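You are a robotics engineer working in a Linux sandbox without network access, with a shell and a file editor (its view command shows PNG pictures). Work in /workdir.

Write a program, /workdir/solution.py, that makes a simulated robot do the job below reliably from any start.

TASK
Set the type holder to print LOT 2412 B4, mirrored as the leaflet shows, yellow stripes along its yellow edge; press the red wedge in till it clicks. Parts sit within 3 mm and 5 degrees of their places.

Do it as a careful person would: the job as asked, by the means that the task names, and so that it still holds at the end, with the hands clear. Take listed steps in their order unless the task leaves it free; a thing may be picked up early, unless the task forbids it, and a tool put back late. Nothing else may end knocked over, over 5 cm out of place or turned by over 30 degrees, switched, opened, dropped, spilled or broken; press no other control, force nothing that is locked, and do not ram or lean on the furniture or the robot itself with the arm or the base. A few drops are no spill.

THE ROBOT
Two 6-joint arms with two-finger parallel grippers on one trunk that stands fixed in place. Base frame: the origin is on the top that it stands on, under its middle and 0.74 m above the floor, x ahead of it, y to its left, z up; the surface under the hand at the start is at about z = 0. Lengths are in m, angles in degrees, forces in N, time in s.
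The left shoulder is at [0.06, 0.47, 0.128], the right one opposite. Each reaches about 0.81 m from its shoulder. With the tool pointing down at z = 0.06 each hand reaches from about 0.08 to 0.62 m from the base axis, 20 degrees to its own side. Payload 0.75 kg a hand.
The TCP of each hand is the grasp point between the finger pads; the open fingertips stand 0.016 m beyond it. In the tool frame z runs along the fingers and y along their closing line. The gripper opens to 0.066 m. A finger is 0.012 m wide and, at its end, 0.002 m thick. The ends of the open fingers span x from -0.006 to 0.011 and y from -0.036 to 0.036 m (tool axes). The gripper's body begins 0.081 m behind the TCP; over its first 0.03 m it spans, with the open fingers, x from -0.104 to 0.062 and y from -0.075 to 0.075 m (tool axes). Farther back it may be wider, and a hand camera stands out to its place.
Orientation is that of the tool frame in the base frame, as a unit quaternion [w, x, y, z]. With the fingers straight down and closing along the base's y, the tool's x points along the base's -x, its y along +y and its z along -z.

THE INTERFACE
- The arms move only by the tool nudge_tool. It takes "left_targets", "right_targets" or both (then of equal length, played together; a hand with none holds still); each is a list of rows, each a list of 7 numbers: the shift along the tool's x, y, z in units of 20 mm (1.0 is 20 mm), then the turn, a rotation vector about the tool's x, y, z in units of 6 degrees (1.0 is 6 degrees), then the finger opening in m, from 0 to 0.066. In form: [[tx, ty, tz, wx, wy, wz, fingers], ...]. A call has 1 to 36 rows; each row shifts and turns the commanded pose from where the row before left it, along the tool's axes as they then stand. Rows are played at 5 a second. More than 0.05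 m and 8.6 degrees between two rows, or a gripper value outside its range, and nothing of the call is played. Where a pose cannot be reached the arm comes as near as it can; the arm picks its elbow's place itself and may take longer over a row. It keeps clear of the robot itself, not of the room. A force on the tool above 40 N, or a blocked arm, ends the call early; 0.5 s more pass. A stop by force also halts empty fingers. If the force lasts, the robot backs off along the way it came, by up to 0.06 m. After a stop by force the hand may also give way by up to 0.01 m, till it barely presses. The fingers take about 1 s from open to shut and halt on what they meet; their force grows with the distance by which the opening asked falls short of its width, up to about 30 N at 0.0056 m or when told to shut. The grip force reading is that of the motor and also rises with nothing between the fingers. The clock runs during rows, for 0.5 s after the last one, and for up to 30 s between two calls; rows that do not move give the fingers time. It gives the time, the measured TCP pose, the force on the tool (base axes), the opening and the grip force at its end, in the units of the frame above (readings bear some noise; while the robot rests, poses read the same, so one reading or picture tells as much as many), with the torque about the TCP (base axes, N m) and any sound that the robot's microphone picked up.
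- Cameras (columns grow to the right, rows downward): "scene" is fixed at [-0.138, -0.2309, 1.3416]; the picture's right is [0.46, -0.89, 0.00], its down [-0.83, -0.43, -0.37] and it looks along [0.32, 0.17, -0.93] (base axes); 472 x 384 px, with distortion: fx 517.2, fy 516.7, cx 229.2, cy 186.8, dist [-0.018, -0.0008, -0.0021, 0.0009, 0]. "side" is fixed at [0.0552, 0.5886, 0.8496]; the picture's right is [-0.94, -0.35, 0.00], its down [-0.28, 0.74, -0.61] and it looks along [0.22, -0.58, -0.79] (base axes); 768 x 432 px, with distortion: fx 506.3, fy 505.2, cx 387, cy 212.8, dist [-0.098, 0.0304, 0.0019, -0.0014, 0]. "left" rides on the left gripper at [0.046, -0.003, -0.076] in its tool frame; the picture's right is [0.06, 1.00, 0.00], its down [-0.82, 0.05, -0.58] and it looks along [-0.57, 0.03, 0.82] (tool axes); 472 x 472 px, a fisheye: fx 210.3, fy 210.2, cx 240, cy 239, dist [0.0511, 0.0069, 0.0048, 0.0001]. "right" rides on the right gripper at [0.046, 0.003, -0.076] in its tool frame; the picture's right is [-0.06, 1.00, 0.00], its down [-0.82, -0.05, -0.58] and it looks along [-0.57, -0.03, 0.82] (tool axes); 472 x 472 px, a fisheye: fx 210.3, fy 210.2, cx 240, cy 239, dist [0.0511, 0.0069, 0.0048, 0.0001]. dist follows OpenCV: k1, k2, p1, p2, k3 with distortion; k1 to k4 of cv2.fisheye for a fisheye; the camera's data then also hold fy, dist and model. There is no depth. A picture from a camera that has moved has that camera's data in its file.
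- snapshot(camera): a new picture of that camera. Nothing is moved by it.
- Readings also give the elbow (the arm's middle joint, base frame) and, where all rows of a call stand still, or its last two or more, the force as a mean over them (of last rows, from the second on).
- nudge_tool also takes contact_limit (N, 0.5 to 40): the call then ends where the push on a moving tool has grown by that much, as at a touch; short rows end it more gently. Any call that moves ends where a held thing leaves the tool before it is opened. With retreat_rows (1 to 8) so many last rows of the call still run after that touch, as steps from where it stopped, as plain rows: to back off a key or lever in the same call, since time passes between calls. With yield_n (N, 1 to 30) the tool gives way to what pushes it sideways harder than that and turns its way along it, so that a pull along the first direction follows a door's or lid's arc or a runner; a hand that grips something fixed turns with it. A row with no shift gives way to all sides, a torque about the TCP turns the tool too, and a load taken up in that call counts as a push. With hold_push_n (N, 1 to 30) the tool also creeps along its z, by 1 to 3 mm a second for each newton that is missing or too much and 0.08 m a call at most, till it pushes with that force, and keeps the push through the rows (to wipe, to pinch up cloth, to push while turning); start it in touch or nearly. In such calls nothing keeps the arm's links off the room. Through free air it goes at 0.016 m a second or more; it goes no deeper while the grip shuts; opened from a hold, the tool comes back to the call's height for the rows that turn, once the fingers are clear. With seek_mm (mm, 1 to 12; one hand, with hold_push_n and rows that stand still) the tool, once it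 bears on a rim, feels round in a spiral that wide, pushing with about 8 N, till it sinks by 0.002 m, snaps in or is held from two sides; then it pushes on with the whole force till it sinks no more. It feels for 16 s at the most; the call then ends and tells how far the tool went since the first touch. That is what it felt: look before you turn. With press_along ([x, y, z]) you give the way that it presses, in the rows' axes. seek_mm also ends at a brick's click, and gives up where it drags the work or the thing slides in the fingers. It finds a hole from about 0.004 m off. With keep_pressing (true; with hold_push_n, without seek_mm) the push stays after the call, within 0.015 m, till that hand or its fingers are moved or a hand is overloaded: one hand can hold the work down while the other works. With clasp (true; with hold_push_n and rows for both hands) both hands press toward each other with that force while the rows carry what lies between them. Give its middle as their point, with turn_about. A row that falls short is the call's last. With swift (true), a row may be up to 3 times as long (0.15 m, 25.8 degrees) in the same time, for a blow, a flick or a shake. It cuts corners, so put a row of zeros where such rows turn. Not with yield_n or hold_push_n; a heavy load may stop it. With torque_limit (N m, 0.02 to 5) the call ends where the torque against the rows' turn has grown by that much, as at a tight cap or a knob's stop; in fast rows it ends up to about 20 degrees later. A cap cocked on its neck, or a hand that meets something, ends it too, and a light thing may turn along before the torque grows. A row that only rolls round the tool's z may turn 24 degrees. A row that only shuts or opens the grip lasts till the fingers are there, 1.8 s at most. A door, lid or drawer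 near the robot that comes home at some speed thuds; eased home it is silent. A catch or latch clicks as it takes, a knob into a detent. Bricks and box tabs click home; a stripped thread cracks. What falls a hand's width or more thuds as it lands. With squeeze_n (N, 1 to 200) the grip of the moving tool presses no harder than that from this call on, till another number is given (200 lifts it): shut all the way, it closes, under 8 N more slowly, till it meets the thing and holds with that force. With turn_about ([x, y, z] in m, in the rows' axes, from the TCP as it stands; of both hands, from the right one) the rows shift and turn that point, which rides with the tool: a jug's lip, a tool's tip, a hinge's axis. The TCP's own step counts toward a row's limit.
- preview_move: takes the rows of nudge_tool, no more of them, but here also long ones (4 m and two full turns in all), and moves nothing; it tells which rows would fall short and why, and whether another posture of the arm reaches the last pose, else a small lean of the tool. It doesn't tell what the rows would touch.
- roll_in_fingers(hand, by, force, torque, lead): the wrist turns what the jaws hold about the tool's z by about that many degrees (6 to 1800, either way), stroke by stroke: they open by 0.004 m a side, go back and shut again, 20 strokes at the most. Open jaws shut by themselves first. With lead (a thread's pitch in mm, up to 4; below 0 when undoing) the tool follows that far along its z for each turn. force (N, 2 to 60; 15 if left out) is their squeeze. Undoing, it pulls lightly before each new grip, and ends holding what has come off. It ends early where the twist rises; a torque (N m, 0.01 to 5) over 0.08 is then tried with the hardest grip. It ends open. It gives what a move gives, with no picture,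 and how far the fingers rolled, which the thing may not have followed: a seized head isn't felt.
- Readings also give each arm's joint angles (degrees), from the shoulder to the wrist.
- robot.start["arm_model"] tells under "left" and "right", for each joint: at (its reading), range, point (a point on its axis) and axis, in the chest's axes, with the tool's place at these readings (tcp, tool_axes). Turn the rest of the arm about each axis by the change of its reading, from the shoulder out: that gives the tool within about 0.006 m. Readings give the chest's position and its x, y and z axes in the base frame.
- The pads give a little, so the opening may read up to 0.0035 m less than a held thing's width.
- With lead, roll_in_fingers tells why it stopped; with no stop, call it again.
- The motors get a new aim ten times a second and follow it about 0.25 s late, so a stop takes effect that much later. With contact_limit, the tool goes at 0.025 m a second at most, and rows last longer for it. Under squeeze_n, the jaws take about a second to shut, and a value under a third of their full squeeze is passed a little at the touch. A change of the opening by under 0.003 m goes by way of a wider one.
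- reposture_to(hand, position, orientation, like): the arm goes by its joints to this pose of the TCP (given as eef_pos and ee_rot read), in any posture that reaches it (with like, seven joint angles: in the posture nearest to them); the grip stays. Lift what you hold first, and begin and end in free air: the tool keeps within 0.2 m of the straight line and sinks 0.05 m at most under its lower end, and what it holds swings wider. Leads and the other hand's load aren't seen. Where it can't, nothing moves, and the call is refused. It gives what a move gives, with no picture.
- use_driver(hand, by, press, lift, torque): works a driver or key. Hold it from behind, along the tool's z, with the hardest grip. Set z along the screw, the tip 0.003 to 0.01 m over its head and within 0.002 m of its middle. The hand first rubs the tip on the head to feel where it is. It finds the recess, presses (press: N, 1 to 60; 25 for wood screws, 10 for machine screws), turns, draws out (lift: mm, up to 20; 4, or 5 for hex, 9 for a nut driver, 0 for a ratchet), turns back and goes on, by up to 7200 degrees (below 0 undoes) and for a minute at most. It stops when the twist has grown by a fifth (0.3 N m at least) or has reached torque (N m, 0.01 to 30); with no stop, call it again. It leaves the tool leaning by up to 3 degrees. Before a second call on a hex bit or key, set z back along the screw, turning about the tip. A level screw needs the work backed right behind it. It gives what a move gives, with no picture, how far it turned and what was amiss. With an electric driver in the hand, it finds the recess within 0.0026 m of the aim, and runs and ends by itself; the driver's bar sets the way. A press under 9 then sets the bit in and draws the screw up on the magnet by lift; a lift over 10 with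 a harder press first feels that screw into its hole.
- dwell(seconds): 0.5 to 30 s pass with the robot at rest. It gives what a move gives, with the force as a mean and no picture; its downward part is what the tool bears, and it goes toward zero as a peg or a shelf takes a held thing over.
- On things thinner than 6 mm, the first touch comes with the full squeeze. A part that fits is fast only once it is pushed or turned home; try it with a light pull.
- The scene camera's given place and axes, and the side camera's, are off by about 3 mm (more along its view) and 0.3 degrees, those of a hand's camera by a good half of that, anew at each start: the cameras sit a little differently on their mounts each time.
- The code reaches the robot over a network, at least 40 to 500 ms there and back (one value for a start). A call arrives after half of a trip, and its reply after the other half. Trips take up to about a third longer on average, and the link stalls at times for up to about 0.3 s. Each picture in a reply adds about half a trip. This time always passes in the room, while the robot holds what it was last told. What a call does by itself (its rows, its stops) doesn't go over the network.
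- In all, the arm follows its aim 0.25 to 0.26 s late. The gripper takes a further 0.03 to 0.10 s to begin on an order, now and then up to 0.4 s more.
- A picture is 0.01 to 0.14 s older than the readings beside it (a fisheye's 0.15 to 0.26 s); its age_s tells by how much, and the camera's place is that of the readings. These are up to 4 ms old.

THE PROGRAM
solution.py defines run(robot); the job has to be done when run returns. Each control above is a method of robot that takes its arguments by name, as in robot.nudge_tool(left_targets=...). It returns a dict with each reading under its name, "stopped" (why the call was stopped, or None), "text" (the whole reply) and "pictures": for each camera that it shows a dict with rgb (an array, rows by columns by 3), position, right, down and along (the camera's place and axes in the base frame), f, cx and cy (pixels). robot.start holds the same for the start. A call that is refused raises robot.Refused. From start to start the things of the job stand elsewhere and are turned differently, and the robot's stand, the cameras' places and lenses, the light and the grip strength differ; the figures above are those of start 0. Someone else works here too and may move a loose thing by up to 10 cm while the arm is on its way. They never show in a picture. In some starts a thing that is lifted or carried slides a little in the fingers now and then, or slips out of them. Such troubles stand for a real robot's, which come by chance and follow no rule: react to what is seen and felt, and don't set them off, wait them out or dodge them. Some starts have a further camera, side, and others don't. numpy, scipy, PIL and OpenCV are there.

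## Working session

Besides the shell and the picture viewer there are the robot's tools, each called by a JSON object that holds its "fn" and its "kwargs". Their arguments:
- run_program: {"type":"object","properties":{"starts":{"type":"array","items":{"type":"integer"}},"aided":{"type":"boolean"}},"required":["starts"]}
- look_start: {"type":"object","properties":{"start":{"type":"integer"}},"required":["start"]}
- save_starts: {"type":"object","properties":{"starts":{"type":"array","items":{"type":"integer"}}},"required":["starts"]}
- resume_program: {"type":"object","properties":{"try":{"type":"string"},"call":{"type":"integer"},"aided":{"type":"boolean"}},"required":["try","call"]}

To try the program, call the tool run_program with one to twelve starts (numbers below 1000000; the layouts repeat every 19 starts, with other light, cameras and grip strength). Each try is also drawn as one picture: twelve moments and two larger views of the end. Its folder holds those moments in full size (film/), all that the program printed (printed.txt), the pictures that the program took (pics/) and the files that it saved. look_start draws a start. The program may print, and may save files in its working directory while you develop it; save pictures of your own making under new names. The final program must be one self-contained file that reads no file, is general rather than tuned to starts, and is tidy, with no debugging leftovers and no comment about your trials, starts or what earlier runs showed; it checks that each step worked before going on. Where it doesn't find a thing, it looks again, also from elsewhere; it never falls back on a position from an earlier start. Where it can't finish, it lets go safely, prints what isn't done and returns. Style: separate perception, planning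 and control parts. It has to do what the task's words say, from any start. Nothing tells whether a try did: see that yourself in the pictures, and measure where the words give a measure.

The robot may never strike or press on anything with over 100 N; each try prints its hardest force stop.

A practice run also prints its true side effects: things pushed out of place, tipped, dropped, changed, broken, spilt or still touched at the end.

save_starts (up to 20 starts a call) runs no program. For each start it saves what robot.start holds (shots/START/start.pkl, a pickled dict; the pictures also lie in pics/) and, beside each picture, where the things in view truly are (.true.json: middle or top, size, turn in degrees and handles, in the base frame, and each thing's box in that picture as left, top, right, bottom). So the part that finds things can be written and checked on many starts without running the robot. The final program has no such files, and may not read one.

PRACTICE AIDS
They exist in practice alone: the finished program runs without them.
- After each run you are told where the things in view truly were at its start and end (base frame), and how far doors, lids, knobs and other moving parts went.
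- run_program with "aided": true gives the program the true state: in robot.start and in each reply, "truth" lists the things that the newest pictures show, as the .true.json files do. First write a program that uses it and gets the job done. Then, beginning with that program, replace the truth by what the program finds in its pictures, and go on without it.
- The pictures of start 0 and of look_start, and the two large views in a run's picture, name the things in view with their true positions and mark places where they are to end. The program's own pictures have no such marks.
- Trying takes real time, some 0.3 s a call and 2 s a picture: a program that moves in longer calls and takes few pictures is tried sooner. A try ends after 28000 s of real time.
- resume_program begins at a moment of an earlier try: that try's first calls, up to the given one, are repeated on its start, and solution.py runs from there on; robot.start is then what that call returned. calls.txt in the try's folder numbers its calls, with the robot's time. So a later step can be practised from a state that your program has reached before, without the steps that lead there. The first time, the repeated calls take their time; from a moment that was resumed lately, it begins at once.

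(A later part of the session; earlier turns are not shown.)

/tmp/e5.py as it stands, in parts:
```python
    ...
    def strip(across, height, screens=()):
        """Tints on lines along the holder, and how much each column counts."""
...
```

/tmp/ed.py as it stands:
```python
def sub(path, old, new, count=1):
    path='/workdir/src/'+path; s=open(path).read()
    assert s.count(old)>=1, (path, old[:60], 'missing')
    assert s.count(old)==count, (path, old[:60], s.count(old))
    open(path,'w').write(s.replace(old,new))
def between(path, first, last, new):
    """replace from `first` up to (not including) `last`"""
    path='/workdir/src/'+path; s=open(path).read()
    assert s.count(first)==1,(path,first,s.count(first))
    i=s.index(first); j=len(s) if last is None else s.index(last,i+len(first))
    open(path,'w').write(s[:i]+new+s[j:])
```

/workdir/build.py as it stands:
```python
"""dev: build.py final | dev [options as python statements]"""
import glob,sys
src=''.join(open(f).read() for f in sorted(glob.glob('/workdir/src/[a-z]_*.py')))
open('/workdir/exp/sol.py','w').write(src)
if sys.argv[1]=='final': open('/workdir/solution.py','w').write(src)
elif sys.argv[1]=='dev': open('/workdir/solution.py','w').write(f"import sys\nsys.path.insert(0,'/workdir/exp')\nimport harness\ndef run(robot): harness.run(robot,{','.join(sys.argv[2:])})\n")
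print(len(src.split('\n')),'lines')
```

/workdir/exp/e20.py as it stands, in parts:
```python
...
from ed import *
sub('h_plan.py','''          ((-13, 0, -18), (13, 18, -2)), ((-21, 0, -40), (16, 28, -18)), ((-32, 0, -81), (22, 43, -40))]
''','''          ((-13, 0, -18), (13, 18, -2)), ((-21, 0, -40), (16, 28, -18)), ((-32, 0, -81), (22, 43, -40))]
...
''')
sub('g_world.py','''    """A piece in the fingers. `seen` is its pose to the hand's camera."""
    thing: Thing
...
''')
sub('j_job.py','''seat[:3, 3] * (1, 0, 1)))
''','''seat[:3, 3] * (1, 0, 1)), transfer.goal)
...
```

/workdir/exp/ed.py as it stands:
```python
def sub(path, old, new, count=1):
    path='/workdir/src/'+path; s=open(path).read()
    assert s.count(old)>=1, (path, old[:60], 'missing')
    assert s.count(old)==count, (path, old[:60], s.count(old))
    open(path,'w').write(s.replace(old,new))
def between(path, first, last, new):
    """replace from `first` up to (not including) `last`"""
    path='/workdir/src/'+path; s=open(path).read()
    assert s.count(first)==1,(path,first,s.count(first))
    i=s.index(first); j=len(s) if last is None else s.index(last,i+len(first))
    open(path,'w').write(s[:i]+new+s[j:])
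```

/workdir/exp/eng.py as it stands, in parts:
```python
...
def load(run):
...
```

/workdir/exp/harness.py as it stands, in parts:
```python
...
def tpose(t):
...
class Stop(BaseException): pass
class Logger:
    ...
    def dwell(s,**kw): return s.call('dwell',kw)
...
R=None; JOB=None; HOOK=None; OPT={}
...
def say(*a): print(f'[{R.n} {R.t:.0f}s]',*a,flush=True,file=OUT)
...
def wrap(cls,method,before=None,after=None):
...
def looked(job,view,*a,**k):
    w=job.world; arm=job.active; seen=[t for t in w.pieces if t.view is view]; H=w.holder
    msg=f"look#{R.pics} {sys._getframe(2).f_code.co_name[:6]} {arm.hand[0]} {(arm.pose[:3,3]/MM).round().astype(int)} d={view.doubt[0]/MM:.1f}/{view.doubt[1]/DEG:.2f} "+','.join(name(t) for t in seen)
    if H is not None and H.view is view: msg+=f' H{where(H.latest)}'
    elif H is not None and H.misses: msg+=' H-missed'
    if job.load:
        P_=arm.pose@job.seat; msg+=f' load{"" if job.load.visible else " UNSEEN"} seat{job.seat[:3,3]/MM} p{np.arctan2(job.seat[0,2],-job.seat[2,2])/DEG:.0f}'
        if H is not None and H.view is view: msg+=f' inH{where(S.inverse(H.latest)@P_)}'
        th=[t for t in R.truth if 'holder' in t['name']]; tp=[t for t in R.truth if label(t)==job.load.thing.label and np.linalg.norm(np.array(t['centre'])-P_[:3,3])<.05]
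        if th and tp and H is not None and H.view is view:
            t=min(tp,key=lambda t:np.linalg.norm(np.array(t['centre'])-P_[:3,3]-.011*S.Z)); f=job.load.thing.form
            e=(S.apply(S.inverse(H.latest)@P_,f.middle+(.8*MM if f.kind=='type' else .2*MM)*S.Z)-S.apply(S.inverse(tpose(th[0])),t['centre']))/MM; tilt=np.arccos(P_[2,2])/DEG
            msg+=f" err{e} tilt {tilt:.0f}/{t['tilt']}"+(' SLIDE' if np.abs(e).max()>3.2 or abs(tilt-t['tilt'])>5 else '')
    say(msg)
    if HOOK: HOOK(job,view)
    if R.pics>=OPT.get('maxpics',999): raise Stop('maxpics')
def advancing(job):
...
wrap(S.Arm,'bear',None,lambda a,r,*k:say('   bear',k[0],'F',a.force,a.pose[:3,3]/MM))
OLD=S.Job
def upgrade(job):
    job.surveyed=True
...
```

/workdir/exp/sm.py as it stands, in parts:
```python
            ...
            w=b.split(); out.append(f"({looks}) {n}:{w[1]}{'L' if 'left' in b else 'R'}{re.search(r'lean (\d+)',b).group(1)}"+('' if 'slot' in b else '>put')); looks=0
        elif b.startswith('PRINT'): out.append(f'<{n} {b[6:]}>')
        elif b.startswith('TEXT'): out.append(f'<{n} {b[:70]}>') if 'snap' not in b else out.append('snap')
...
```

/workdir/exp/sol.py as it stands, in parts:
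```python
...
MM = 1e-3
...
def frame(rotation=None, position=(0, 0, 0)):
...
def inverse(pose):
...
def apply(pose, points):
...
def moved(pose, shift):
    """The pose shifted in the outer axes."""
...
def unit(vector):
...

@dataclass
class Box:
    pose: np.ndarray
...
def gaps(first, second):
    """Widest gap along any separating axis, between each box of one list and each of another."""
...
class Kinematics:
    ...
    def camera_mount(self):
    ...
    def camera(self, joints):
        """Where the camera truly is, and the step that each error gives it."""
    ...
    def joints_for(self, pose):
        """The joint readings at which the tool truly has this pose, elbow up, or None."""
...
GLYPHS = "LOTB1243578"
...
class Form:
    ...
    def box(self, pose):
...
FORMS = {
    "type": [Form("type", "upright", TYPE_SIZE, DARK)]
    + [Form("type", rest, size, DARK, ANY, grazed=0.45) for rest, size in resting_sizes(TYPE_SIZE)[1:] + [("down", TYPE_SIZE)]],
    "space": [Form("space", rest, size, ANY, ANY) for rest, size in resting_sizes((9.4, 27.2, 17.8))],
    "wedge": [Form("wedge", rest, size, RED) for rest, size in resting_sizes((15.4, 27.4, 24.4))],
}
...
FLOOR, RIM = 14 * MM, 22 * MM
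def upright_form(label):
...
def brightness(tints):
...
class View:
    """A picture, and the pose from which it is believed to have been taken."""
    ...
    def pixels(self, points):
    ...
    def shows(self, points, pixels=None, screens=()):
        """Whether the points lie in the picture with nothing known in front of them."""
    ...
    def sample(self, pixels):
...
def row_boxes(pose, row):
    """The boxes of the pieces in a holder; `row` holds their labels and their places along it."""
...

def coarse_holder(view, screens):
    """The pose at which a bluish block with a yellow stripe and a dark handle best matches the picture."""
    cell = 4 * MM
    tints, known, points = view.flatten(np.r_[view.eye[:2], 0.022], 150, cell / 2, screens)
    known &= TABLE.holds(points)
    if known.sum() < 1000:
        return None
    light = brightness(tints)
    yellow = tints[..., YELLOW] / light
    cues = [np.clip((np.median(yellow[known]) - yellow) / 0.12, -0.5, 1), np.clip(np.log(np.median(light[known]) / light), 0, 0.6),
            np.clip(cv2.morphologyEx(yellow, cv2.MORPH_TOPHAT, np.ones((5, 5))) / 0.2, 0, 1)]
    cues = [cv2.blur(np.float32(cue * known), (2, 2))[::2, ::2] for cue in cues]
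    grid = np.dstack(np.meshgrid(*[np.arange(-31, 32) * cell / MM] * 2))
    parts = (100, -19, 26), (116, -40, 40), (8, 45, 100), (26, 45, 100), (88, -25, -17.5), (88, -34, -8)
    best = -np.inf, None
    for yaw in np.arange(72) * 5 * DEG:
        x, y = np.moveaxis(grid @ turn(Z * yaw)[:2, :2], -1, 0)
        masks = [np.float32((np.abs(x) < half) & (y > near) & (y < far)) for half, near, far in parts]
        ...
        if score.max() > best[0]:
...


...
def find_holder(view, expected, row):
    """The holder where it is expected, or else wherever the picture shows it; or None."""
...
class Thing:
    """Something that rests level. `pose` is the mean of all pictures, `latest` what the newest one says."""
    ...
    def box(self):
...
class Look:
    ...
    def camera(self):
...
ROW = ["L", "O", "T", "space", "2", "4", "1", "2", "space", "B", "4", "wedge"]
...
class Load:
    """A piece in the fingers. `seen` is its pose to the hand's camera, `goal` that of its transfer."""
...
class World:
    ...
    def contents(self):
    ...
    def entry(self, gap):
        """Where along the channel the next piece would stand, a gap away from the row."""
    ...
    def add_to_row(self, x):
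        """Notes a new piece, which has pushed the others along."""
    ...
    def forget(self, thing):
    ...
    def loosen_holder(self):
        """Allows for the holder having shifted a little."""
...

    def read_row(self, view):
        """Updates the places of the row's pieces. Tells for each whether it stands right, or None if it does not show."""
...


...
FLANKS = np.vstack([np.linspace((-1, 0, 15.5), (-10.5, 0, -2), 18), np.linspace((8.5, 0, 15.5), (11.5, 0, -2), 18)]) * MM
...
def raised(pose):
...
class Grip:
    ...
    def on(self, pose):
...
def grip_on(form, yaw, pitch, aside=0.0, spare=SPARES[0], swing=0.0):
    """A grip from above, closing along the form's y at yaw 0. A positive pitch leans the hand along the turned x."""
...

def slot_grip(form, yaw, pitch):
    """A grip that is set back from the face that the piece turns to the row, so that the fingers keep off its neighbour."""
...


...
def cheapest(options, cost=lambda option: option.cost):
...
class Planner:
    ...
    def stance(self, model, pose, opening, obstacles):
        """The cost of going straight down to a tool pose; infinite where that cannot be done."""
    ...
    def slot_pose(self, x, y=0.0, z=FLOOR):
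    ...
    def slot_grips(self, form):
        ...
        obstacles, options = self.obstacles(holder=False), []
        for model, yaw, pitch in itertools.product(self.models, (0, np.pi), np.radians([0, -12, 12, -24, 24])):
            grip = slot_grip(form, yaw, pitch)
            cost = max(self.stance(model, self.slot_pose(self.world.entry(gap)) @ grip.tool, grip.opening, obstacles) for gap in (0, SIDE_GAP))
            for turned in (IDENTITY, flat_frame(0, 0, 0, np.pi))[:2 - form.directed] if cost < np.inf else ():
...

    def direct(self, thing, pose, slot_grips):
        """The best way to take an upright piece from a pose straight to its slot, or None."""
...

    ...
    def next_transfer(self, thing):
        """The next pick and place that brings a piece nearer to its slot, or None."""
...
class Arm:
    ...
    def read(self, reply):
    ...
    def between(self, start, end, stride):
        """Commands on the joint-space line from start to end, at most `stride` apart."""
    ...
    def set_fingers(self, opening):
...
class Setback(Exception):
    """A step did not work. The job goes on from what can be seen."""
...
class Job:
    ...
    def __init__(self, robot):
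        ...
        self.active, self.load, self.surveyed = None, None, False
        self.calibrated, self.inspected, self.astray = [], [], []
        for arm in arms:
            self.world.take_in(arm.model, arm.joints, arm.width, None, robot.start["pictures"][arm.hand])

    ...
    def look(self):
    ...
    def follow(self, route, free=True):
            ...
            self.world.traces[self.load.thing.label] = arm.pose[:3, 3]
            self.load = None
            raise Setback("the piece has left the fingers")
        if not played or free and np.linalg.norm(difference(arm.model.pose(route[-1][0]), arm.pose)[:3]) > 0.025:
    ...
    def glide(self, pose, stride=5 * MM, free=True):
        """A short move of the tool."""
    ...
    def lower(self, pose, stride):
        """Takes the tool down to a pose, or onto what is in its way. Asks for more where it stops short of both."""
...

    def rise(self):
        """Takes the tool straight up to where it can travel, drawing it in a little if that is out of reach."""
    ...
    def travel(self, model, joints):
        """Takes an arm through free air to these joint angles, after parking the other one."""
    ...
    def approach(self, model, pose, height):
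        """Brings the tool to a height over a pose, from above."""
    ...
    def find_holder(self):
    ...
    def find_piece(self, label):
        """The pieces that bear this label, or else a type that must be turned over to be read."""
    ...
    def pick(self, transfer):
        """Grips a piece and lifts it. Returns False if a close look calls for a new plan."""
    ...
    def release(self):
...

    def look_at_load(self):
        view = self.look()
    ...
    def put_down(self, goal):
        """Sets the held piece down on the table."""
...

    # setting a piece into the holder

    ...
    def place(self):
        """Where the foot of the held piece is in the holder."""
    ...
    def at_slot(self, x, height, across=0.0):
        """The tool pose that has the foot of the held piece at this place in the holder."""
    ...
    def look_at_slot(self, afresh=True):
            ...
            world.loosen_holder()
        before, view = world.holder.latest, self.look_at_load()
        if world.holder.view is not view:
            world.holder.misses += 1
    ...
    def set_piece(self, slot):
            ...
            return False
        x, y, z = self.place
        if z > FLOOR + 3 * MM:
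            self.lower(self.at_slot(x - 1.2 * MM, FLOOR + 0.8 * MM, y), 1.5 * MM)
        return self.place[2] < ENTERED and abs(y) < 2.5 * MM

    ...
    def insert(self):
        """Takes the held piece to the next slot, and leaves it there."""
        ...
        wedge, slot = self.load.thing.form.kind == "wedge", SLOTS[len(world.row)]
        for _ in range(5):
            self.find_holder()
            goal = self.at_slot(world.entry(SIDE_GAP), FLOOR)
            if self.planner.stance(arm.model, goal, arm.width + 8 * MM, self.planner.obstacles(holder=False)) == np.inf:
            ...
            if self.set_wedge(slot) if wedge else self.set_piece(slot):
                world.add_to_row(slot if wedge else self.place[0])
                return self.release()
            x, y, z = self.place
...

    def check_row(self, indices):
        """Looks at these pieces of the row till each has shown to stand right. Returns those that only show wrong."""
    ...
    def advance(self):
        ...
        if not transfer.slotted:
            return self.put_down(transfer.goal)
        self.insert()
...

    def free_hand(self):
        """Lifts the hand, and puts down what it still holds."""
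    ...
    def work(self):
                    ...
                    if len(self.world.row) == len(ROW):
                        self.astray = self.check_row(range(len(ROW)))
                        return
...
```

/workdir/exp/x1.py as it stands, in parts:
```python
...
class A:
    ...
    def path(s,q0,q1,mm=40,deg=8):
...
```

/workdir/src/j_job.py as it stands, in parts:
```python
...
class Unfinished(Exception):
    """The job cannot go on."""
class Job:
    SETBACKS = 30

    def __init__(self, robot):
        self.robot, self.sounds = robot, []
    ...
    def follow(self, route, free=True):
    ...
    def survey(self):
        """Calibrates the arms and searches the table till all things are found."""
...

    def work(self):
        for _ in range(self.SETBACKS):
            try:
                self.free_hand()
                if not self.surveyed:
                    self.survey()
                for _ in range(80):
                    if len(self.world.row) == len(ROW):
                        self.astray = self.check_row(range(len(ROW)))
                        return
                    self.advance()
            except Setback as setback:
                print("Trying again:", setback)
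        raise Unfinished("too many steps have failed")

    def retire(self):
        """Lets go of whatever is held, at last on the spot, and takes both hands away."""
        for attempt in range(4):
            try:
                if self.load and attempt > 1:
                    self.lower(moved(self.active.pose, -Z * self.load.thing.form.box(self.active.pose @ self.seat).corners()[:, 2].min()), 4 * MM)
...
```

```bash
cd /workdir && cat > exp/e21.py <<'EOF'
import sys; sys.path.insert(0,'/workdir/exp')
from ed import *
sub('e_find.py','''def coarse_holder(view''','''def find_stray(view, pose, row):
    """Where to grip the loose thing farthest from the row in a holder, and how far it reaches across; None if there is none.

    Beyond the row the holder looks the same all along, so a sharp change along it is the edge of a thing.
    """
    end = row[-1][1] - upright_form(row[-1][0]).size[0] / 2 if row else 91 * MM
    grid = np.stack(np.meshgrid(np.arange(-88, 89) * MM, np.arange(-23, 24) * MM, [RIM]), -1)[:, :, 0]
    eye = apply(inverse(pose), view.eye)
    floor = eye + (grid - eye) * (eye[2] - FLOOR) / (eye[2] - RIM)
    shown = view.shows(apply(pose, floor), None, [Box(box.pose, box.half + 2 * MM) for box in row_boxes(pose, row)])
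    shown &= (np.abs(floor[..., 0]) < 89 * MM) & (grid[..., 0] < end - 5 * MM) & (unit(eye - grid)[..., 2] > 0.7)
    shown = cv2.erode(np.uint8(shown), np.ones((3, 5)), borderValue=0) > 0
    if not shown.any():
        return None
    tints = view.sample(view.pixels(apply(pose, grid)))
    change = np.linalg.norm(np.roll(tints, 1, 1) - np.roll(tints, -2, 1), axis=-1) / np.median(brightness(tints)[shown])
    x, y, _ = grid[shown & (change > 0.25)].T
    if (np.abs(y) < 13 * MM).sum() < 25:
        return None
    low = np.percentile(x, 2)
    own = x < low + 36 * MM
    return min(low + np.clip((x[own].max() - low) / 2, 8 * MM, 13 * MM), end - 8 * MM), np.percentile(np.abs(y[own]), 98)


def coarse_holder(view''')
sub('h_plan.py','''        for model, yaw, pitch in itertools.product(self.models, (0, np.pi), np.radians([0, -12, 12, -24, 24])):
            grip = slot_grip(form, yaw, pitch)
''','''        for model, grip in itertools.product(self.models, channel_grips(form)):
''')
between('h_plan.py','def slot_grip(form','@dataclass\nclass Transfer','''def channel_grips(form):
    """Grips across the channel, set back from the face that the piece turns to the row so as to keep off its neighbour."""
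    for yaw, pitch in itertools.product((0, np.pi), np.radians([0, -12, 12, -24, 24])):
        x, _, z = apply(grip_on(form, yaw, pitch).tool, FLANKS).T
        overhang = x[z < 22 * MM].max() - form.size[0] / 2
        back = np.clip(overhang + 1 * MM, 0, form.size[0] / 4)
        grip = grip_on(form, yaw, pitch, -back * X)
        yield replace(grip, cost=grip.cost + max(overhang - back, 0) / (2 * MM) + 0.7 * (yaw == 0))


''')
sub('h_plan.py','''    def direct(self''','''    def stray_grip(self, x, opening):
        """The best arm and grip with which to reach for something at this place in the channel, or None."""
        obstacles, pose = self.obstacles(holder=False), self.slot_pose(x)
        return cheapest(itertools.product(self.models, channel_grips(FORMS["type"][0])),
                        lambda way: way[1].cost + self.stance(way[0], way[1].on(pose), opening, obstacles))

    def direct(self''')
sub('j_job.py','''    def rise(self):''','''    def touch_down(self, pose, most):
        """Takes the tool on down from a pose, by `most` at the most, till it is felt to bear on something."""
        for deeper in np.arange(0.8 * MM, most, 1.5 * MM):
            self.glide(moved(pose, -Z * deeper), 2 * MM, False)
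            if self.active.force[2] > 4:
                return

    def rise(self):''')
sub('j_job.py','''            self.load = None
            raise Setback("the piece has left''','''            self.load, self.unchecked = None, 0
            raise Setback("the piece has left''')
sub('j_job.py','''        self.calibrated, self.inspected, self.astray = [], [], []
''','''        self.calibrated, self.inspected, self.astray = [], [], []
        self.unchecked = None
''')
between('j_job.py','    def look_at_load(self):','    # setting a piece','''    def put_down(self, transfer):
        """Sets the held piece down on the table."""
        model, thing, goal = self.active.model, self.load.thing, transfer.goal
        self.travel(model, model.joints_for(raised(goal @ inverse(self.seat))))
        self.look()
        pose, obstacles = goal @ inverse(self.seat), self.planner.obstacles()
        room = Box(frame(None, thing.form.box(goal).pose[:3, 3]), np.array([0.019, 0.019, 0.002]))
        if gaps([room], obstacles[1:]).min() < 0 or self.planner.stance(model, pose, self.active.width + 8 * MM, obstacles) == np.inf:
            raise Setback("the place for the piece is not free")
        for height, stride in (15 * MM, 8 * MM), (5 * MM, 4 * MM):
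            self.glide(moved(pose, Z * height), stride)
        self.touch_down(pose, 10 * MM)
        self.release()
        self.world.traces[thing.label] = goal[:3, 3]
        self.look()

''')
sub('j_job.py','''        before, view = world.holder.latest, self.look_at_load()
''','''        before, view = world.holder.latest, self.look()
        if not self.load.visible:
            raise Setback("the piece does not show in the fingers")
''')
sub('j_job.py','''        x, y, z = self.place
        if z > FLOOR + 3 * MM:
            self.lower(self.at_slot(x - 1.2 * MM, FLOOR + 0.8 * MM, y), 1.5 * MM)
''','''        x, y, _ = self.place
        self.touch_down(self.at_slot(x - 0.5 * MM, FLOOR, y), 4.5 * MM)
''')
sub('j_job.py','''        for _ in range(5):
            self.find_holder()
            goal =''','''        self.unchecked = max(len(world.row) - 1, 0)
        for _ in range(4):
            self.find_holder()
            goal =''')
sub('j_job.py','''                world.add_to_row(slot if wedge else self.place[0])
''','''                self.unchecked = 0 if ROW[len(world.row) + 1:] == ["wedge"] else len(world.row)
                world.add_to_row(slot if wedge else self.place[0])
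''')
between('j_job.py','    def check_row(self','    def free_hand(self','''    def check_row(self, first):
        """Looks at the row from this piece on till each has shown to stand right. Returns those that keep showing wrong."""
        world = self.world
        votes = dict.fromkeys(range(first, len(world.row)), 0)
        world.loosen_holder()
        view = self.look()
        for looks_left in range(3 + len(votes) // 6, -1, -1):
            if view is not None and world.holder.view is view:
                for index, verdict in enumerate(world.read_row(view)):
                    if index in votes and verdict is not None:
                        votes[index] += (4 if ROW[index] in GLYPHS else 1) if verdict else -1
                votes = {index: vote for index, vote in votes.items() if vote <= 0}
            if not votes or not looks_left:
                break
            self.find_holder()
            middle = np.mean([world.row[index] for index in list(votes)[:5]])
            view = self.view(apply(world.holder.latest, [middle, 0, 0.03]), np.array([0.035, 0, 0.07]))
        return [index for index, vote in votes.items() if vote < -1]

    def look_for_stray(self):
        """Looks along the empty part of the channel, and returns what `find_stray` makes of it."""
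        world = self.world
        self.find_holder()
        holder = world.holder.latest
        middle = apply(holder, [world.entry(0) / 2 - 0.04, 0, RIM])
        view = self.view(middle, np.array([0.035, 0, 0.1]), lambda camera: 30 * abs(camera[:3, 0] @ holder[:3, 1]))
        return world.stray(view) if view is not None else None

    def take_out(self, x, reach):
        """Grips whatever lies at this place in the channel, and puts it on the table. Returns whether there was anything."""
        opening = 0.044 if reach < 17 * MM else 0.064
        way = self.planner.stray_grip(x, opening)
        if way is None:
            return False
        model, grip = way
        arm = self.arms[model]
        arm.opening = opening
        self.approach(model, grip.on(self.planner.slot_pose(x)), 0.024)
        view = self.look()
        if self.world.holder.view is not view:
            raise Setback("the holder does not show")
        pose = self.planner.slot_pose(x)
        for height in 14, 6, -0.5:
            self.glide(moved(grip.on(pose), Z * height * MM), free=height > 10)
        if opening < 0.05:
            self.touch_down(moved(grip.on(pose), -2 * MM * Z), 4.5 * MM)
        arm.set_fingers(0)
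        gripped = 6 * MM < arm.width < 42 * MM
        if gripped:
            self.load = Load(Thing(FORMS["type"][0], pose, pose, None, pose), inverse(grip.tool @ model.camera_mount()), None)
        else:
            arm.set_fingers(opening)
        self.free_hand()
        return gripped

    def put_right(self):
        """Checks the unchecked part of the row and the channel beyond it, and takes out what does not belong there."""
        world, wary, misses = self.world, self.troubled, 0
        for _ in range(2 * len(ROW)):
            wrong = self.check_row(self.unchecked)
            for label, x in world.contents()[min(wrong):] if wrong else ():
                print(f"Setting '{label}' anew")
                world.traces[label] = self.planner.slot_pose(x)[:3, 3]
                world.row.pop()
            self.unchecked = max(len(world.row) - 1, 0)
            wary = wary or wrong or world.stray(world.views[-1])
            stray = self.look_for_stray() if wary else None
            misses += stray is not None and not self.take_out(*stray)
            if stray is None or misses > 1:
                break
        self.unchecked, self.troubled = None, False

    def advance(self):
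        """Brings the next piece of the row one step nearer to its slot."""
        self.find_holder()
        if self.unchecked is not None:
            self.put_right()
        label = ROW[len(self.world.row)]
        things = self.find_piece(label)
        transfer = cheapest(filter(None, (self.planner.next_transfer(thing) for thing in things)))
        if transfer is None:
            for thing in things:
                self.world.forget(thing)
            raise Setback(f"no way to move '{label}'")
        if self.pick(transfer):
            self.insert() if transfer.slotted else self.put_down(transfer)

''')
sub('j_job.py','self.put_down(transfer.goal)','self.put_down(transfer)')
sub('j_job.py','self.check_row(range(len(ROW)))','self.check_row(0)')
sub('g_world.py','''    def read_row(self''','''    def stray(self, view):
        return find_stray(view, self.holder.latest, self.contents()) if self.holder.view is view else None

    def read_row(self''')
EOF
python3 exp/e21.py && python3 build.py dev && cat > exp/t20.py <<'EOF'
import sys,pickle; sys.path.insert(0,'/workdir/exp')
from sol import *
np.set_printoptions(suppress=True,precision=1)
D=pickle.load(open('/workdir/exp/chk.pkl','rb')); E=[]; n=0; miss=[]
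for d in D:
    v=View(d['picture'],d['pose']); v.fingers=d['fingers']
    bad=len(d['inside'])!=len(d['row']) or any(a[2]>10 for a in d['inside'])
    if not d['row']: continue
    s=find_stray(v,d['holder'],d['row']); n+=1
    if s: print('BAD' if bad else 'false',d['name'],np.array(s)/MM,d['row'][-1][1]/MM,d['inside'][-2:])
    s=find_stray(v,d['holder'],d['row'][:-1])
    if bad: continue
    if s: E.append((s[0]/MM-min(a[1][0] for a in d['inside']),s[1]/MM,d['row'][-1][0]=='space'))
    else: miss.append(d['name']+d['row'][-1][0])
E=np.array(E); print(n,miss)
for k in 0,1: print(np.percentile(E[E[:,2]==k,:2],[0,5,50,95,100],0).T)
EOF
python3 exp/t20.py
```

```text
2277 lines
false 017_start42:214 [51.5 13.4] 67.25997331015985 [('L', array([79., -1., 25.]), 0), ('O', array([59., -1., 25.]), 0)]
BAD 017_start42:722 [-63.   15.7] -44.79598933589547 [('space', array([31., -1., 23.]), 0), ('4', array([-1., -1., 22.]), 90)]
false 017_start43:233 [-24.5  10. ] -8.713360669864722 [('2', array([25., -0., 25.]), 0), ('space', array([38., -1., 23.]), 0)]
false 017_start43:304 [-65.3  11.1] -49.50000000000002 [('space', array([38., -1., 23.]), 0), ('B', array([-49.,  -0.,  25.]), 0)]
false 017_start53:93 [-39.   20.4] 81.72690045225548 [('L', array([82., -1., 25.]), 0)]
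BAD 017_start53:361 [-41.  18.] -23.000000000000014 [('1', array([-7., -1., 25.]), 0), ('2', array([25., -1., 25.]), 0)]
BAD 017_start53:411 [-52.  17.] -38.90010116240563 [('2', array([25., -1., 25.]), 0), ('space', array([-39.,  -2.,  39.]), 180)]
BAD 019_start63:182 [22.  13.6] 37.689913387501385 [('T', array([51., -1., 25.]), 0), ('space', array([25., -0., 19.]), 90)]
150 ['017_start38:3292', '017_start42:81L', '017_start43:114O', '017_start43:3864', '017_start47:3611', '017_start52:172L']
[[-120.4   -9.    -6.    -2.    -2. ]
 [  12.    13.    13.2   14.    21.6]]
[[-5.  -3.3 -2.8 -0.8 -0.3]
 [11.  12.1 14.  15.  15. ]]
```

```bash
cd /workdir && cat > exp/e22.py <<'EOF'
import sys; sys.path.insert(0,'/workdir/exp')
from ed import *
between('j_job.py','    def look_for_stray(self','    def take_out(self','''    def look_for_stray(self):
        """Looks along the empty part of the channel, then from right over what shows there. Returns its place and reach, or None."""
        stray = self.world.entry(0) / 2 - 0.04, 0
        for height in 0.1, 0.075:
            self.find_holder()
            holder = self.world.holder.latest
            view = self.view(apply(holder, [stray[0], 0, RIM]), np.array([0.046, 0, height]),
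                             lambda camera: 30 * abs(camera[:3, 0] @ holder[:3, 1]) - 30 * camera[2, 3] ** 0 * 0)
            stray = view and self.world.stray(view)
            if stray is None:
                break
        return stray

'''.replace(" - 30 * camera[2, 3] ** 0 * 0",""))
sub('j_job.py','''        self.unchecked = None
''','''        self.unchecked, self.troubled = None, False
''')
between('j_job.py','    def work(self','    def retire(self','''    def work(self):
        setbacks = []
        while len(setbacks) < 30 and setbacks.count(len(self.world.row)) < 10:
            try:
                self.free_hand()
                if not self.surveyed:
                    self.survey()
                for _ in range(60):
                    if len(self.world.row) == len(ROW):
                        self.astray = self.check_row(0)
                        return
                    self.advance()
                break
            except Setback as setback:
                print("Trying again:", setback)
                setbacks.append(len(self.world.row))
                self.troubled = True
        raise Unfinished("too many steps have failed")

''')
sub('j_job.py','''    SETBACKS = 30

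''','')
EOF
python3 exp/e22.py && python3 - <<'EOF'
s=open('/workdir/exp/harness.py').read()
s=s.replace("OLD=S.Job\n","wrap(S.World,'stray',None,lambda w,r,v:r and say('   stray',np.array(r)/MM))\nwrap(S.Job,'take_out',lambda j,*a:say('take_out',np.array(a)/MM),lambda j,r,*a:say('took',r))\nOLD=S.Job\n",1)
s=s.replace("if R.pics>=OPT.get('maxpics',999): raise Stop('maxpics')","if R.pics>=OPT.get('maxpics',260): raise Stop('maxpics')")
open('/workdir/exp/harness.py','w').write(s)
s=open('/workdir/exp/sm.py').read()
s=s.replace("        elif b.startswith('PRINT')","        elif b.startswith(('take_out','took','DROP','FELL')): out.append(f'{n}:{b}')\n        elif b.lstrip().startswith('stray'): out.append('stray'+b.strip()[6:])\n        elif b.startswith('PRINT')")
open('/workdir/exp/sm.py','w').write(s)
EOF
cat > exp/drop.py <<'EOF'
# dev patch: lets pieces fall near their slots, once each
DROPS=dict.fromkeys(OPT.get('drops',(1,2,3)),True); RNG=None
_las=S.Job.look_at_slot
def las(job,*a,**k):
    global RNG
    n=len(job.world.row); arm=job.active
    if RNG is None: RNG=np.random.default_rng(int(abs(R.start['right_eef_pos'][0])*1e4)+OPT.get('seed',0))
    if DROPS.pop(n,False):
        d=np.array([RNG.uniform(-45,15),RNG.normal(0,OPT.get('dy',14)),0])*MM; lab=job.load.thing.label
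        try: job.glide(S.moved(arm.pose,job.world.holder.latest[:3,:3]@d-S.Z*RNG.uniform(0,.02)),.01)
        except S.Setback: pass
        say('DROP',lab,d[:2]/MM); arm.set_fingers(.034); arm.set_fingers(0); r=R.dwell(seconds=.5)
        hs=[h for h in r['truth'] if 'holder' in h['name']]
        if hs:
            say('FELL',[(label(t),(S.apply(S.inverse(tpose(hs[0])),t['centre'])*1e3).round().astype(int).tolist(),t['tilt']) for t in r['truth'] if label(t)==lab and np.linalg.norm(np.array(t['centre'])-arm.pose[:3,3])<.15])
        job.follow([(arm.joints,.01)])
    return _las(job,*a,**k)
S.Job.look_at_slot=las
EOF
python3 build.py dev upto=4 maxset=9 maxpics=130 "patch='/workdir/exp/drop.py'"
```

```text
2283 lines
```

{"fn": "run_program", "kwargs": {"starts": [63,42,53,59,60,61,65,66], "aided": true}}

```text
start 63: the program ran to its end; ended at 892 s after 452 calls; force stops 0; side effects: none; picture: runs/020_start63/film.png
truly, at the start (base frame, m): type holder middle [0.318, -0.057, 0.011], turned -103.0 degrees; letter l type middle [0.194, -0.411, 0.011], turned -23.0 degrees; letter o type middle [0.137, 0.027, 0.011], turned 103.0 degrees; letter t type middle [0.401, 0.359, 0.011], turned 114.0 degrees; brass space middle [0.418, 0.315, 0.009], turned -144.0 degrees; figure two type middle [0.136, -0.05, 0.011], turned 37.0 degrees; figure four type middle [0.183, -0.094, 0.011], turned -158.0 degrees; figure one type middle [0.118, 0.325, 0.011], turned -174.0 degrees; figure two type middle [0.369, -0.209, 0.011], turned -161.0 degrees; brass space middle [0.121, 0.117, 0.009], turned 140.0 degrees; letter b type middle [0.412, 0.13, 0.011], turned -72.0 degrees; figure four type middle [0.159, -0.324, 0.011], turned -176.0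 degrees; lock wedge middle [0.278, -0.373, 0.018], turned -47.0 degrees; figure seven type middle [0.293, 0.195, 0.016], turned -90.0 degrees; figure eight type middle [0.231, 0.155, 0.016], turned -90.0 degrees; figure three type middle [0.231, -0.235, 0.016], turned -90.0 degrees
truly, at the end (base frame, m): type holder middle [0.318, -0.057, 0.011], turned -103.0 degrees; letter l type middle [0.263, -0.129, 0.025], turned -103.0 degrees; letter o type middle [0.267, -0.113, 0.025], turned -103.0 degrees; letter t type middle [0.27, -0.097, 0.025], turned -103.0 degrees; brass space middle [0.418, 0.315, 0.009], turned -144.0 degrees; figure two type middle [0.136, -0.05, 0.011], turned 37.0 degrees; figure four type middle [0.183, -0.094, 0.011], turned -158.0 degrees; figure one type middle [0.118, 0.325, 0.011], turned -174.0 degrees; figure two type middle [0.369, -0.209, 0.011], turned -161.0 degrees; brass space middle [0.274, -0.082, 0.023], turned -104.0 degrees; letter b type middle [0.412, 0.13, 0.011], turned -72.0 degrees; figure four type middle [0.159, -0.324, 0.011], turned -176.0 degrees; lock wedge middle [0.278, -0.373, 0.018], turned -47.0 degrees; figure three type middle [0.231, -0.235, 0.016], turned -90.0 degrees; type case middle [0.262, -0.295, 0.005], turned -90.0 degrees; figure eight type middle [0.231, 0.155, 0.016], turned -90.0 degrees
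[121] Trying again: the piece has left the fingers
[189] Trying again: the piece has left the fingers
[240] Trying again: a pose is out of reach
[397] Trying again: the piece has left the fingers
[452] STOP upto
[452] end real 1082s cpu 166s pics 102

start 42: the program ran to its end; ended at 819 s after 349 calls; force stops 0; side effects: none; picture: runs/020_start42/film.png
truly, at the start (base frame, m): type holder middle [0.327, 0.011, 0.011], turned -90.0 degrees; letter l type middle [0.317, -0.417, 0.011], turned 166.0 degrees; letter o type middle [0.433, 0.298, 0.011], turned 148.0 degrees; letter t type middle [0.215, 0.114, 0.011], turned -115.0 degrees; brass space middle [0.143, 0.004, 0.009], turned -85.0 degrees; figure two type middle [0.187, 0.041, 0.011], turned -84.0 degrees; figure four type middle [0.415, -0.125, 0.011], turned -144.0 degrees; figure one type middle [0.221, 0.408, 0.011], turned 30.0 degrees; figure two type middle [0.44, -0.335, 0.011], turned 78.0 degrees; brass space middle [0.418, 0.148, 0.009], turned 94.0 degrees; letter b type middle [0.431, 0.071, 0.011], turned -78.0 degrees; figure four type middle [0.463, -0.197, 0.011], turned 162.0 degrees; lock wedge middle [0.198, -0.353, 0.013], turned -152.0 degrees; figure three type middle [0.281, -0.185, 0.016], turned -90.0 degrees; type case middle [0.312, -0.245, 0.005], turned -90.0 degrees; figure five type middle [0.281, -0.265, 0.016], turned -90.0 degrees
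truly, at the end (base frame, m): type holder middle [0.327, 0.011, 0.011], turned -90.0 degrees; letter l type middle [0.289, -0.072, 0.025], turned -90.0 degrees; letter o type middle [0.289, -0.055, 0.025], turned -90.0 degrees; letter t type middle [0.327, -0.021, 0.008], turned -72.0 degrees; brass space middle [0.143, 0.004, 0.009], turned -85.0 degrees; figure two type middle [0.187, 0.041, 0.011], turned -84.0 degrees; figure four type middle [0.415, -0.125, 0.011], turned -144.0 degrees; figure one type middle [0.221, 0.408, 0.011], turned 30.0 degrees; figure two type middle [0.44, -0.335, 0.011], turned 78.0 degrees; brass space middle [0.418, 0.148, 0.009], turned 94.0 degrees; letter b type middle [0.431, 0.071, 0.011], turned -78.0 degrees; figure four type middle [0.463, -0.197, 0.011], turned 162.0 degrees; lock wedge middle [0.198, -0.353, 0.013], turned -152.0 degrees; figure five type middle [0.281, -0.265, 0.016], turned -90.0 degrees; type case middle [0.312, 0.265, 0.005], turned -90.0 degrees; figure seven type middle [0.343, 0.245, 0.016], turned -90.0 degrees
[100] Trying again: the piece has left the fingers
[218] Trying again: the piece has left the fingers
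[347] Stopped: no 'T' is to be found
[349] Not done: 'T' is not set, 'space' is not set, '2' is not set, '4' is not set, '1' is not set, '2' is not set, 'space' is not set, 'B' is not set, '4' is not set, 'wedge' is not set, the wedge has not clicked
[349] end real 981s cpu 166s pics 115

start 53: the program ran to its end; ended at 593 s after 284 calls; force stops 0; side effects: none; picture: runs/020_start53/film.png
truly, at the start (base frame, m): type holder middle [0.335, -0.09, 0.011], turned -90.0 degrees; letter l type middle [0.202, -0.106, 0.011], turned 14.0 degrees; letter o type middle [0.367, 0.102, 0.016], turned 26.0 degrees; letter t type middle [0.124, 0.305, 0.011], turned 113.0 degrees; brass space middle [0.325, 0.313, 0.009], turned 128.0 degrees; figure two type middle [0.46, -0.231, 0.011], turned 104.0 degrees; figure four type middle [0.499, -0.42, 0.011], turned 128.0 degrees; figure one type middle [0.237, -0.004, 0.011], turned -150.0 degrees; figure two type middle [0.431, -0.127, 0.011], turned -62.0 degrees; brass space middle [0.512, 0.165, 0.009], turned 109.0 degrees; letter b type middle [0.435, 0.141, 0.011], turned -169.0 degrees; figure four type middle [0.436, -0.024, 0.011], turned -73.0 degrees; lock wedge middle [0.197, -0.426, 0.013], turned -153.0 degrees; figure eight type middle [0.281, 0.105, 0.016], turned -90.0 degrees; figure seven type middle [0.343, 0.145, 0.016], turned -90.0 degrees; type case middle [0.312, 0.165, 0.005], turned -90.0 degrees
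truly, at the end (base frame, m): type holder middle [0.334, -0.09, 0.011], turned -90.0 degrees; letter l type middle [0.297, -0.173, 0.025], turned -90.0 degrees; letter o type middle [0.297, -0.157, 0.025], turned -90.0 degrees; letter t type middle [0.297, -0.141, 0.025], turned -90.0 degrees; brass space middle [0.211, -0.08, 0.005], turned -1.0 degrees; figure two type middle [0.46, -0.231, 0.011], turned 104.0 degrees; figure four type middle [0.499, -0.42, 0.011], turned 128.0 degrees; figure one type middle [0.237, -0.004, 0.011], turned -150.0 degrees; figure two type middle [0.431, -0.127, 0.011], turned -62.0 degrees; brass space middle [0.297, -0.128, 0.023], turned 90.0 degrees; letter b type middle [0.435, 0.141, 0.011], turned -169.0 degrees; figure four type middle [0.436, -0.024, 0.011], turned -73.0 degrees; lock wedge middle [0.197, -0.426, 0.013], turned -153.0 degrees; figure three type middle [0.281, -0.285, 0.016], turned -90.0 degrees; figure five type middle [0.281, -0.365, 0.016], turned -90.0 degrees; type case middle [0.312, -0.345, 0.005], turned -90.0 degrees
[80] Trying again: the piece has left the fingers
[153] Trying again: the piece has left the fingers
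[228] Trying again: the piece has left the fingers
[284] STOP upto
[284] end real 750s cpu 113s pics 73

start 59: the program ran to its end; ended at 976 s after 663 calls; force stops 0; side effects: none; picture: runs/020_start59/film.png
truly, at the start (base frame, m): type holder middle [0.256, -0.063, 0.011], turned -6.0 degrees; letter l type middle [0.257, -0.172, 0.011], turned 68.0 degrees; letter o type middle [0.175, 0.206, 0.011], turned -5.0 degrees; letter t type middle [0.112, -0.035, 0.011], turned -82.0 degrees; brass space middle [0.109, 0.29, 0.009], turned -169.0 degrees; figure two type middle [0.305, -0.47, 0.011], turned -93.0 degrees; figure four type middle [0.324, -0.265, 0.016], turned 161.0 degrees; figure one type middle [0.315, 0.049, 0.011], turned 148.0 degrees; figure two type middle [0.429, -0.299, 0.011], turned -108.0 degrees; brass space middle [0.202, 0.119, 0.009], turned -129.0 degrees; letter b type middle [0.477, 0.233, 0.011], turned -34.0 degrees; figure four type middle [0.079, -0.228, 0.011], turned -75.0 degrees; lock wedge middle [0.419, -0.159, 0.013], turned -68.0 degrees; figure eight type middle [0.281, 0.105, 0.016], turned -90.0 degrees; figure seven type middle [0.343, 0.145, 0.016], turned -90.0 degrees; figure three type middle [0.276, -0.274, 0.016], turned -94.0 degrees
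truly, at the end (base frame, m): type holder middle [0.256, -0.063, 0.011], turned -6.0 degrees; letter l type middle [0.334, -0.109, 0.025], turned -6.0 degrees; letter o type middle [0.318, -0.107, 0.025], turned -7.0 degrees; letter t type middle [0.302, -0.105, 0.025], turned -7.0 degrees; brass space middle [0.289, -0.104, 0.023], turned 173.0 degrees; figure two type middle [0.305, -0.47, 0.011], turned -93.0 degrees; figure four type middle [0.324, -0.265, 0.016], turned 161.0 degrees; figure one type middle [0.315, 0.049, 0.011], turned 148.0 degrees; figure two type middle [0.429, -0.299, 0.011], turned -108.0 degrees; brass space middle [0.271, -0.079, 0.031], turned 173.0 degrees; letter b type middle [0.477, 0.233, 0.011], turned -34.0 degrees; figure four type middle [0.079, -0.228, 0.011], turned -75.0 degrees; lock wedge middle [0.419, -0.159, 0.013], turned -68.0 degrees; figure three type middle [0.276, -0.274, 0.016], turned -94.0 degrees; figure eight type middle [0.281, 0.105, 0.016], turned -90.0 degrees; type case middle [0.302, -0.336, 0.005], turned -94.0 degrees
[108] Trying again: the piece has left the fingers
[346] Trying again: the piece has left the fingers
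[491] Trying again: the fingers do not get round the piece
[637] Trying again: the piece has left the fingers
[663] STOP upto
[663] end real 1259s cpu 214s pics 123

start 60: the program ran to its end; ended at 719 s after 332 calls; force stops 0; side effects: none; picture: runs/020_start60/film.png
truly, at the start (base frame, m): type holder middle [0.377, 0.019, 0.011], turned 90.0 degrees; letter l type middle [0.172, -0.05, 0.011], turned 171.0 degrees; letter o type middle [0.275, 0.051, 0.011], turned 99.0 degrees; letter t type middle [0.481, 0.269, 0.011], turned 137.0 degrees; brass space middle [0.441, 0.375, 0.009], turned -110.0 degrees; figure two type middle [0.48, -0.091, 0.011], turned 113.0 degrees; figure four type middle [0.433, -0.359, 0.011], turned 87.0 degrees; figure one type middle [0.377, 0.451, 0.011], turned 43.0 degrees; figure two type middle [0.299, -0.442, 0.011], turned 115.0 degrees; brass space middle [0.218, 0.084, 0.009], turned 176.0 degrees; letter b type middle [0.107, 0.302, 0.011], turned -66.0 degrees; figure four type middle [0.169, -0.124, 0.011], turned 37.0 degrees; lock wedge middle [0.433, -0.313, 0.013], turned 179.0 degrees; figure eight type middle [0.281, 0.205, 0.016], turned -90.0 degrees; figure seven type middle [0.343, 0.245, 0.016], turned -90.0 degrees; figure three type middle [0.281, -0.185, 0.016], turned -90.0 degrees
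truly, at the end (base frame, m): type holder middle [0.377, 0.019, 0.011], turned 90.0 degrees; letter l type middle [0.414, 0.102, 0.025], turned 90.0 degrees; letter o type middle [0.414, 0.086, 0.025], turned 90.0 degrees; letter t type middle [0.414, 0.07, 0.025], turned 91.0 degrees; brass space middle [0.414, 0.056, 0.023], turned -89.0 degrees; figure two type middle [0.48, -0.091, 0.011], turned 113.0 degrees; figure four type middle [0.433, -0.359, 0.011], turned 87.0 degrees; figure one type middle [0.377, 0.451, 0.011], turned 43.0 degrees; figure two type middle [0.299, -0.442, 0.011], turned 115.0 degrees; brass space middle [0.316, 0.081, 0.009], turned -178.0 degrees; letter b type middle [0.107, 0.302, 0.011], turned -66.0 degrees; figure four type middle [0.169, -0.124, 0.011], turned 37.0 degrees; lock wedge middle [0.433, -0.313, 0.013], turned 179.0 degrees; leaflet middle [0.627, 0.074, 0.133], turned -89.0 degrees; figure eight type middle [0.281, 0.205, 0.016], turned -90.0 degrees; figure seven type middle [0.343, 0.245, 0.016], turned -90.0 degrees
[90] Trying again: the piece has left the fingers
[160] Trying again: the piece has left the fingers
[276] Trying again: the piece has left the fingers
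[332] STOP upto
[332] end real 857s cpu 128s pics 87

start 61: the program ran to its end; ended at 915 s after 590 calls; force stops 0; side effects: none; picture: runs/020_start61/film.png
truly, at the start (base frame, m): type holder middle [0.327, 0.011, 0.011], turned -90.0 degrees; letter l type middle [0.317, -0.417, 0.011], turned 166.0 degrees; letter o type middle [0.432, 0.298, 0.011], turned 148.0 degrees; letter t type middle [0.215, 0.114, 0.011], turned -115.0 degrees; brass space middle [0.143, 0.004, 0.009], turned -85.0 degrees; figure two type middle [0.187, 0.041, 0.011], turned -84.0 degrees; figure four type middle [0.415, -0.125, 0.011], turned -144.0 degrees; figure one type middle [0.22, 0.408, 0.011], turned 30.0 degrees; figure two type middle [0.44, -0.335, 0.011], turned 78.0 degrees; brass space middle [0.418, 0.148, 0.009], turned 94.0 degrees; letter b type middle [0.431, 0.071, 0.011], turned -77.0 degrees; figure four type middle [0.463, -0.196, 0.011], turned 162.0 degrees; lock wedge middle [0.199, -0.353, 0.013], turned -152.0 degrees; figure three type middle [0.281, -0.185, 0.016], turned -90.0 degrees; figure eight type middle [0.281, 0.205, 0.016], turned -90.0 degrees; figure five type middle [0.281, -0.265, 0.016], turned -90.0 degrees
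truly, at the end (base frame, m): type holder middle [0.327, 0.011, 0.011], turned -90.0 degrees; letter l type middle [0.289, -0.071, 0.025], turned -90.0 degrees; letter o type middle [0.289, -0.055, 0.025], turned -90.0 degrees; letter t type middle [0.289, -0.039, 0.025], turned -90.0 degrees; brass space middle [0.289, -0.026, 0.023], turned 90.0 degrees; figure two type middle [0.187, 0.041, 0.011], turned -84.0 degrees; figure four type middle [0.415, -0.125, 0.011], turned -144.0 degrees; figure one type middle [0.22, 0.408, 0.011], turned 30.0 degrees; figure two type middle [0.44, -0.335, 0.011], turned 78.0 degrees; brass space middle [0.188, 0.116, 0.005], turned 33.0 degrees; letter b type middle [0.431, 0.071, 0.011], turned -77.0 degrees; figure four type middle [0.463, -0.196, 0.011], turned 162.0 degrees; lock wedge middle [0.199, -0.353, 0.013], turned -152.0 degrees; figure three type middle [0.281, -0.185, 0.016], turned -90.0 degrees; figure eight type middle [0.281, 0.205, 0.016], turned -90.0 degrees; type case middle [0.312, -0.245, 0.005], turned -90.0 degrees
[106] Trying again: the piece has left the fingers
[187] Trying again: the piece has left the fingers
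[257] Trying again: the piece has left the fingers
[285] Trying again: the piece has left the fingers
[555] Trying again: the piece has left the fingers
[590] STOP upto
[590] end real 1110s cpu 188s pics 103

start 65: the program ran to its end; ended at 1161 s after 805 calls; force stops 0; side effects: none; picture: runs/020_start65/film.png
truly, at the start (base frame, m): type holder middle [0.335, -0.09, 0.011], turned -90.0 degrees; letter l type middle [0.459, -0.462, 0.011], turned -160.0 degrees; letter o type middle [0.164, 0.31, 0.011], turned 61.0 degrees; letter t type middle [0.428, 0.044, 0.011], turned -116.0 degrees; brass space middle [0.239, -0.027, 0.009], turned -69.0 degrees; figure two type middle [0.168, -0.006, 0.011], turned 45.0 degrees; figure four type middle [0.203, -0.1, 0.011], turned -5.0 degrees; figure one type middle [0.529, 0.193, 0.011], turned 38.0 degrees; figure two type middle [0.135, -0.28, 0.011], turned 54.0 degrees; brass space middle [0.147, 0.057, 0.009], turned -16.0 degrees; letter b type middle [0.134, 0.144, 0.011], turned 98.0 degrees; figure four type middle [0.432, -0.086, 0.011], turned -44.0 degrees; lock wedge middle [0.206, -0.161, 0.013], turned -134.0 degrees; figure eight type middle [0.281, 0.105, 0.016], turned -90.0 degrees; figure seven type middle [0.343, 0.145, 0.016], turned -90.0 degrees; type case middle [0.312, 0.165, 0.005], turned -90.0 degrees
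truly, at the end (base frame, m): type holder middle [0.335, -0.09, 0.011], turned -90.0 degrees; letter l type middle [0.297, -0.173, 0.025], turned -90.0 degrees; letter o type middle [0.297, -0.156, 0.025], turned -90.0 degrees; letter t type middle [0.378, -0.003, 0.011], turned -91.0 degrees; brass space middle [0.239, -0.027, 0.009], turned -69.0 degrees; figure two type middle [0.168, -0.006, 0.011], turned 45.0 degrees; figure four type middle [0.203, -0.1, 0.011], turned -5.0 degrees; figure one type middle [0.529, 0.193, 0.011], turned 38.0 degrees; figure two type middle [0.135, -0.28, 0.011], turned 54.0 degrees; brass space middle [0.147, 0.057, 0.009], turned -16.0 degrees; letter b type middle [0.134, 0.144, 0.011], turned 98.0 degrees; figure four type middle [0.432, -0.085, 0.011], turned -44.0 degrees; lock wedge middle [0.206, -0.161, 0.013], turned -134.0 degrees; figure eight type middle [0.281, 0.105, 0.016], turned -90.0 degrees; figure seven type middle [0.343, 0.145, 0.016], turned -90.0 degrees; type case middle [0.312, 0.165, 0.005], turned -90.0 degrees
[132] Trying again: the piece has left the fingers
[419] Trying again: the fingers do not get round the piece
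[466] Trying again: the piece has left the fingers
[650] Trying again: the fingers do not get round the piece
[805] STOP maxpics
[805] end real 1437s cpu 238s pics 130

start 66: the program ran to its end; ended at 768 s after 480 calls; force stops 0; side effects: none; picture: runs/020_start66/film.png
truly, at the start (base frame, m): type holder middle [0.194, -0.021, 0.011], turned -152.0 degrees; letter l type middle [0.391, -0.104, 0.011], turned -104.0 degrees; letter o type middle [0.289, 0.218, 0.016], turned -54.0 degrees; letter t type middle [0.236, 0.41, 0.011], turned -156.0 degrees; brass space middle [0.12, 0.264, 0.009], turned -81.0 degrees; figure two type middle [0.395, 0.013, 0.011], turned -134.0 degrees; figure four type middle [0.195, -0.168, 0.011], turned -47.0 degrees; figure one type middle [0.232, 0.307, 0.011], turned 172.0 degrees; figure two type middle [0.31, -0.48, 0.011], turned 143.0 degrees; brass space middle [0.19, 0.232, 0.009], turned -15.0 degrees; letter b type middle [0.393, 0.341, 0.011], turned 32.0 degrees; figure four type middle [0.117, -0.334, 0.011], turned 120.0 degrees; lock wedge middle [0.351, -0.353, 0.013], turned 23.0 degrees; figure eight type middle [0.31, 0.147, 0.016], turned -90.0 degrees; figure seven type middle [0.372, 0.187, 0.016], turned -90.0 degrees; leaflet middle [0.553, -0.145, 0.133], turned -86.0 degrees
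truly, at the end (base frame, m): type holder middle [0.194, -0.021, 0.011], turned -152.0 degrees; letter l type middle [0.103, -0.026, 0.025], turned -152.0 degrees; letter o type middle [0.117, -0.018, 0.025], turned -152.0 degrees; letter t type middle [0.131, -0.011, 0.025], turned -152.0 degrees; brass space middle [0.127, 0.263, 0.005], turned 60.0 degrees; figure two type middle [0.395, 0.013, 0.011], turned -134.0 degrees; figure four type middle [0.195, -0.168, 0.011], turned -47.0 degrees; figure one type middle [0.232, 0.307, 0.011], turned 172.0 degrees; figure two type middle [0.31, -0.48, 0.011], turned 143.0 degrees; brass space middle [0.144, -0.004, 0.023], turned 27.0 degrees; letter b type middle [0.393, 0.341, 0.011], turned 32.0 degrees; figure four type middle [0.117, -0.334, 0.011], turned 120.0 degrees; lock wedge middle [0.351, -0.353, 0.013], turned 23.0 degrees; figure eight type middle [0.31, 0.147, 0.016], turned -90.0 degrees; figure five type middle [0.231, -0.315, 0.016], turned -90.0 degrees; type case middle [0.262, -0.295, 0.005], turned -90.0 degrees
[116] Trying again: the piece has left the fingers
[233] Trying again: the piece has left the fingers
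[361] Trying again: the piece has left the fingers
[362] Trying again: the left arm did not get there (stopped in row 1 (left hand): the held thing left the tool; the commanded pose is now the measured one)
[392] Trying again: the piece has left the fingers
[480] STOP upto
[480] end real 971s cpu 141s pics 88
```

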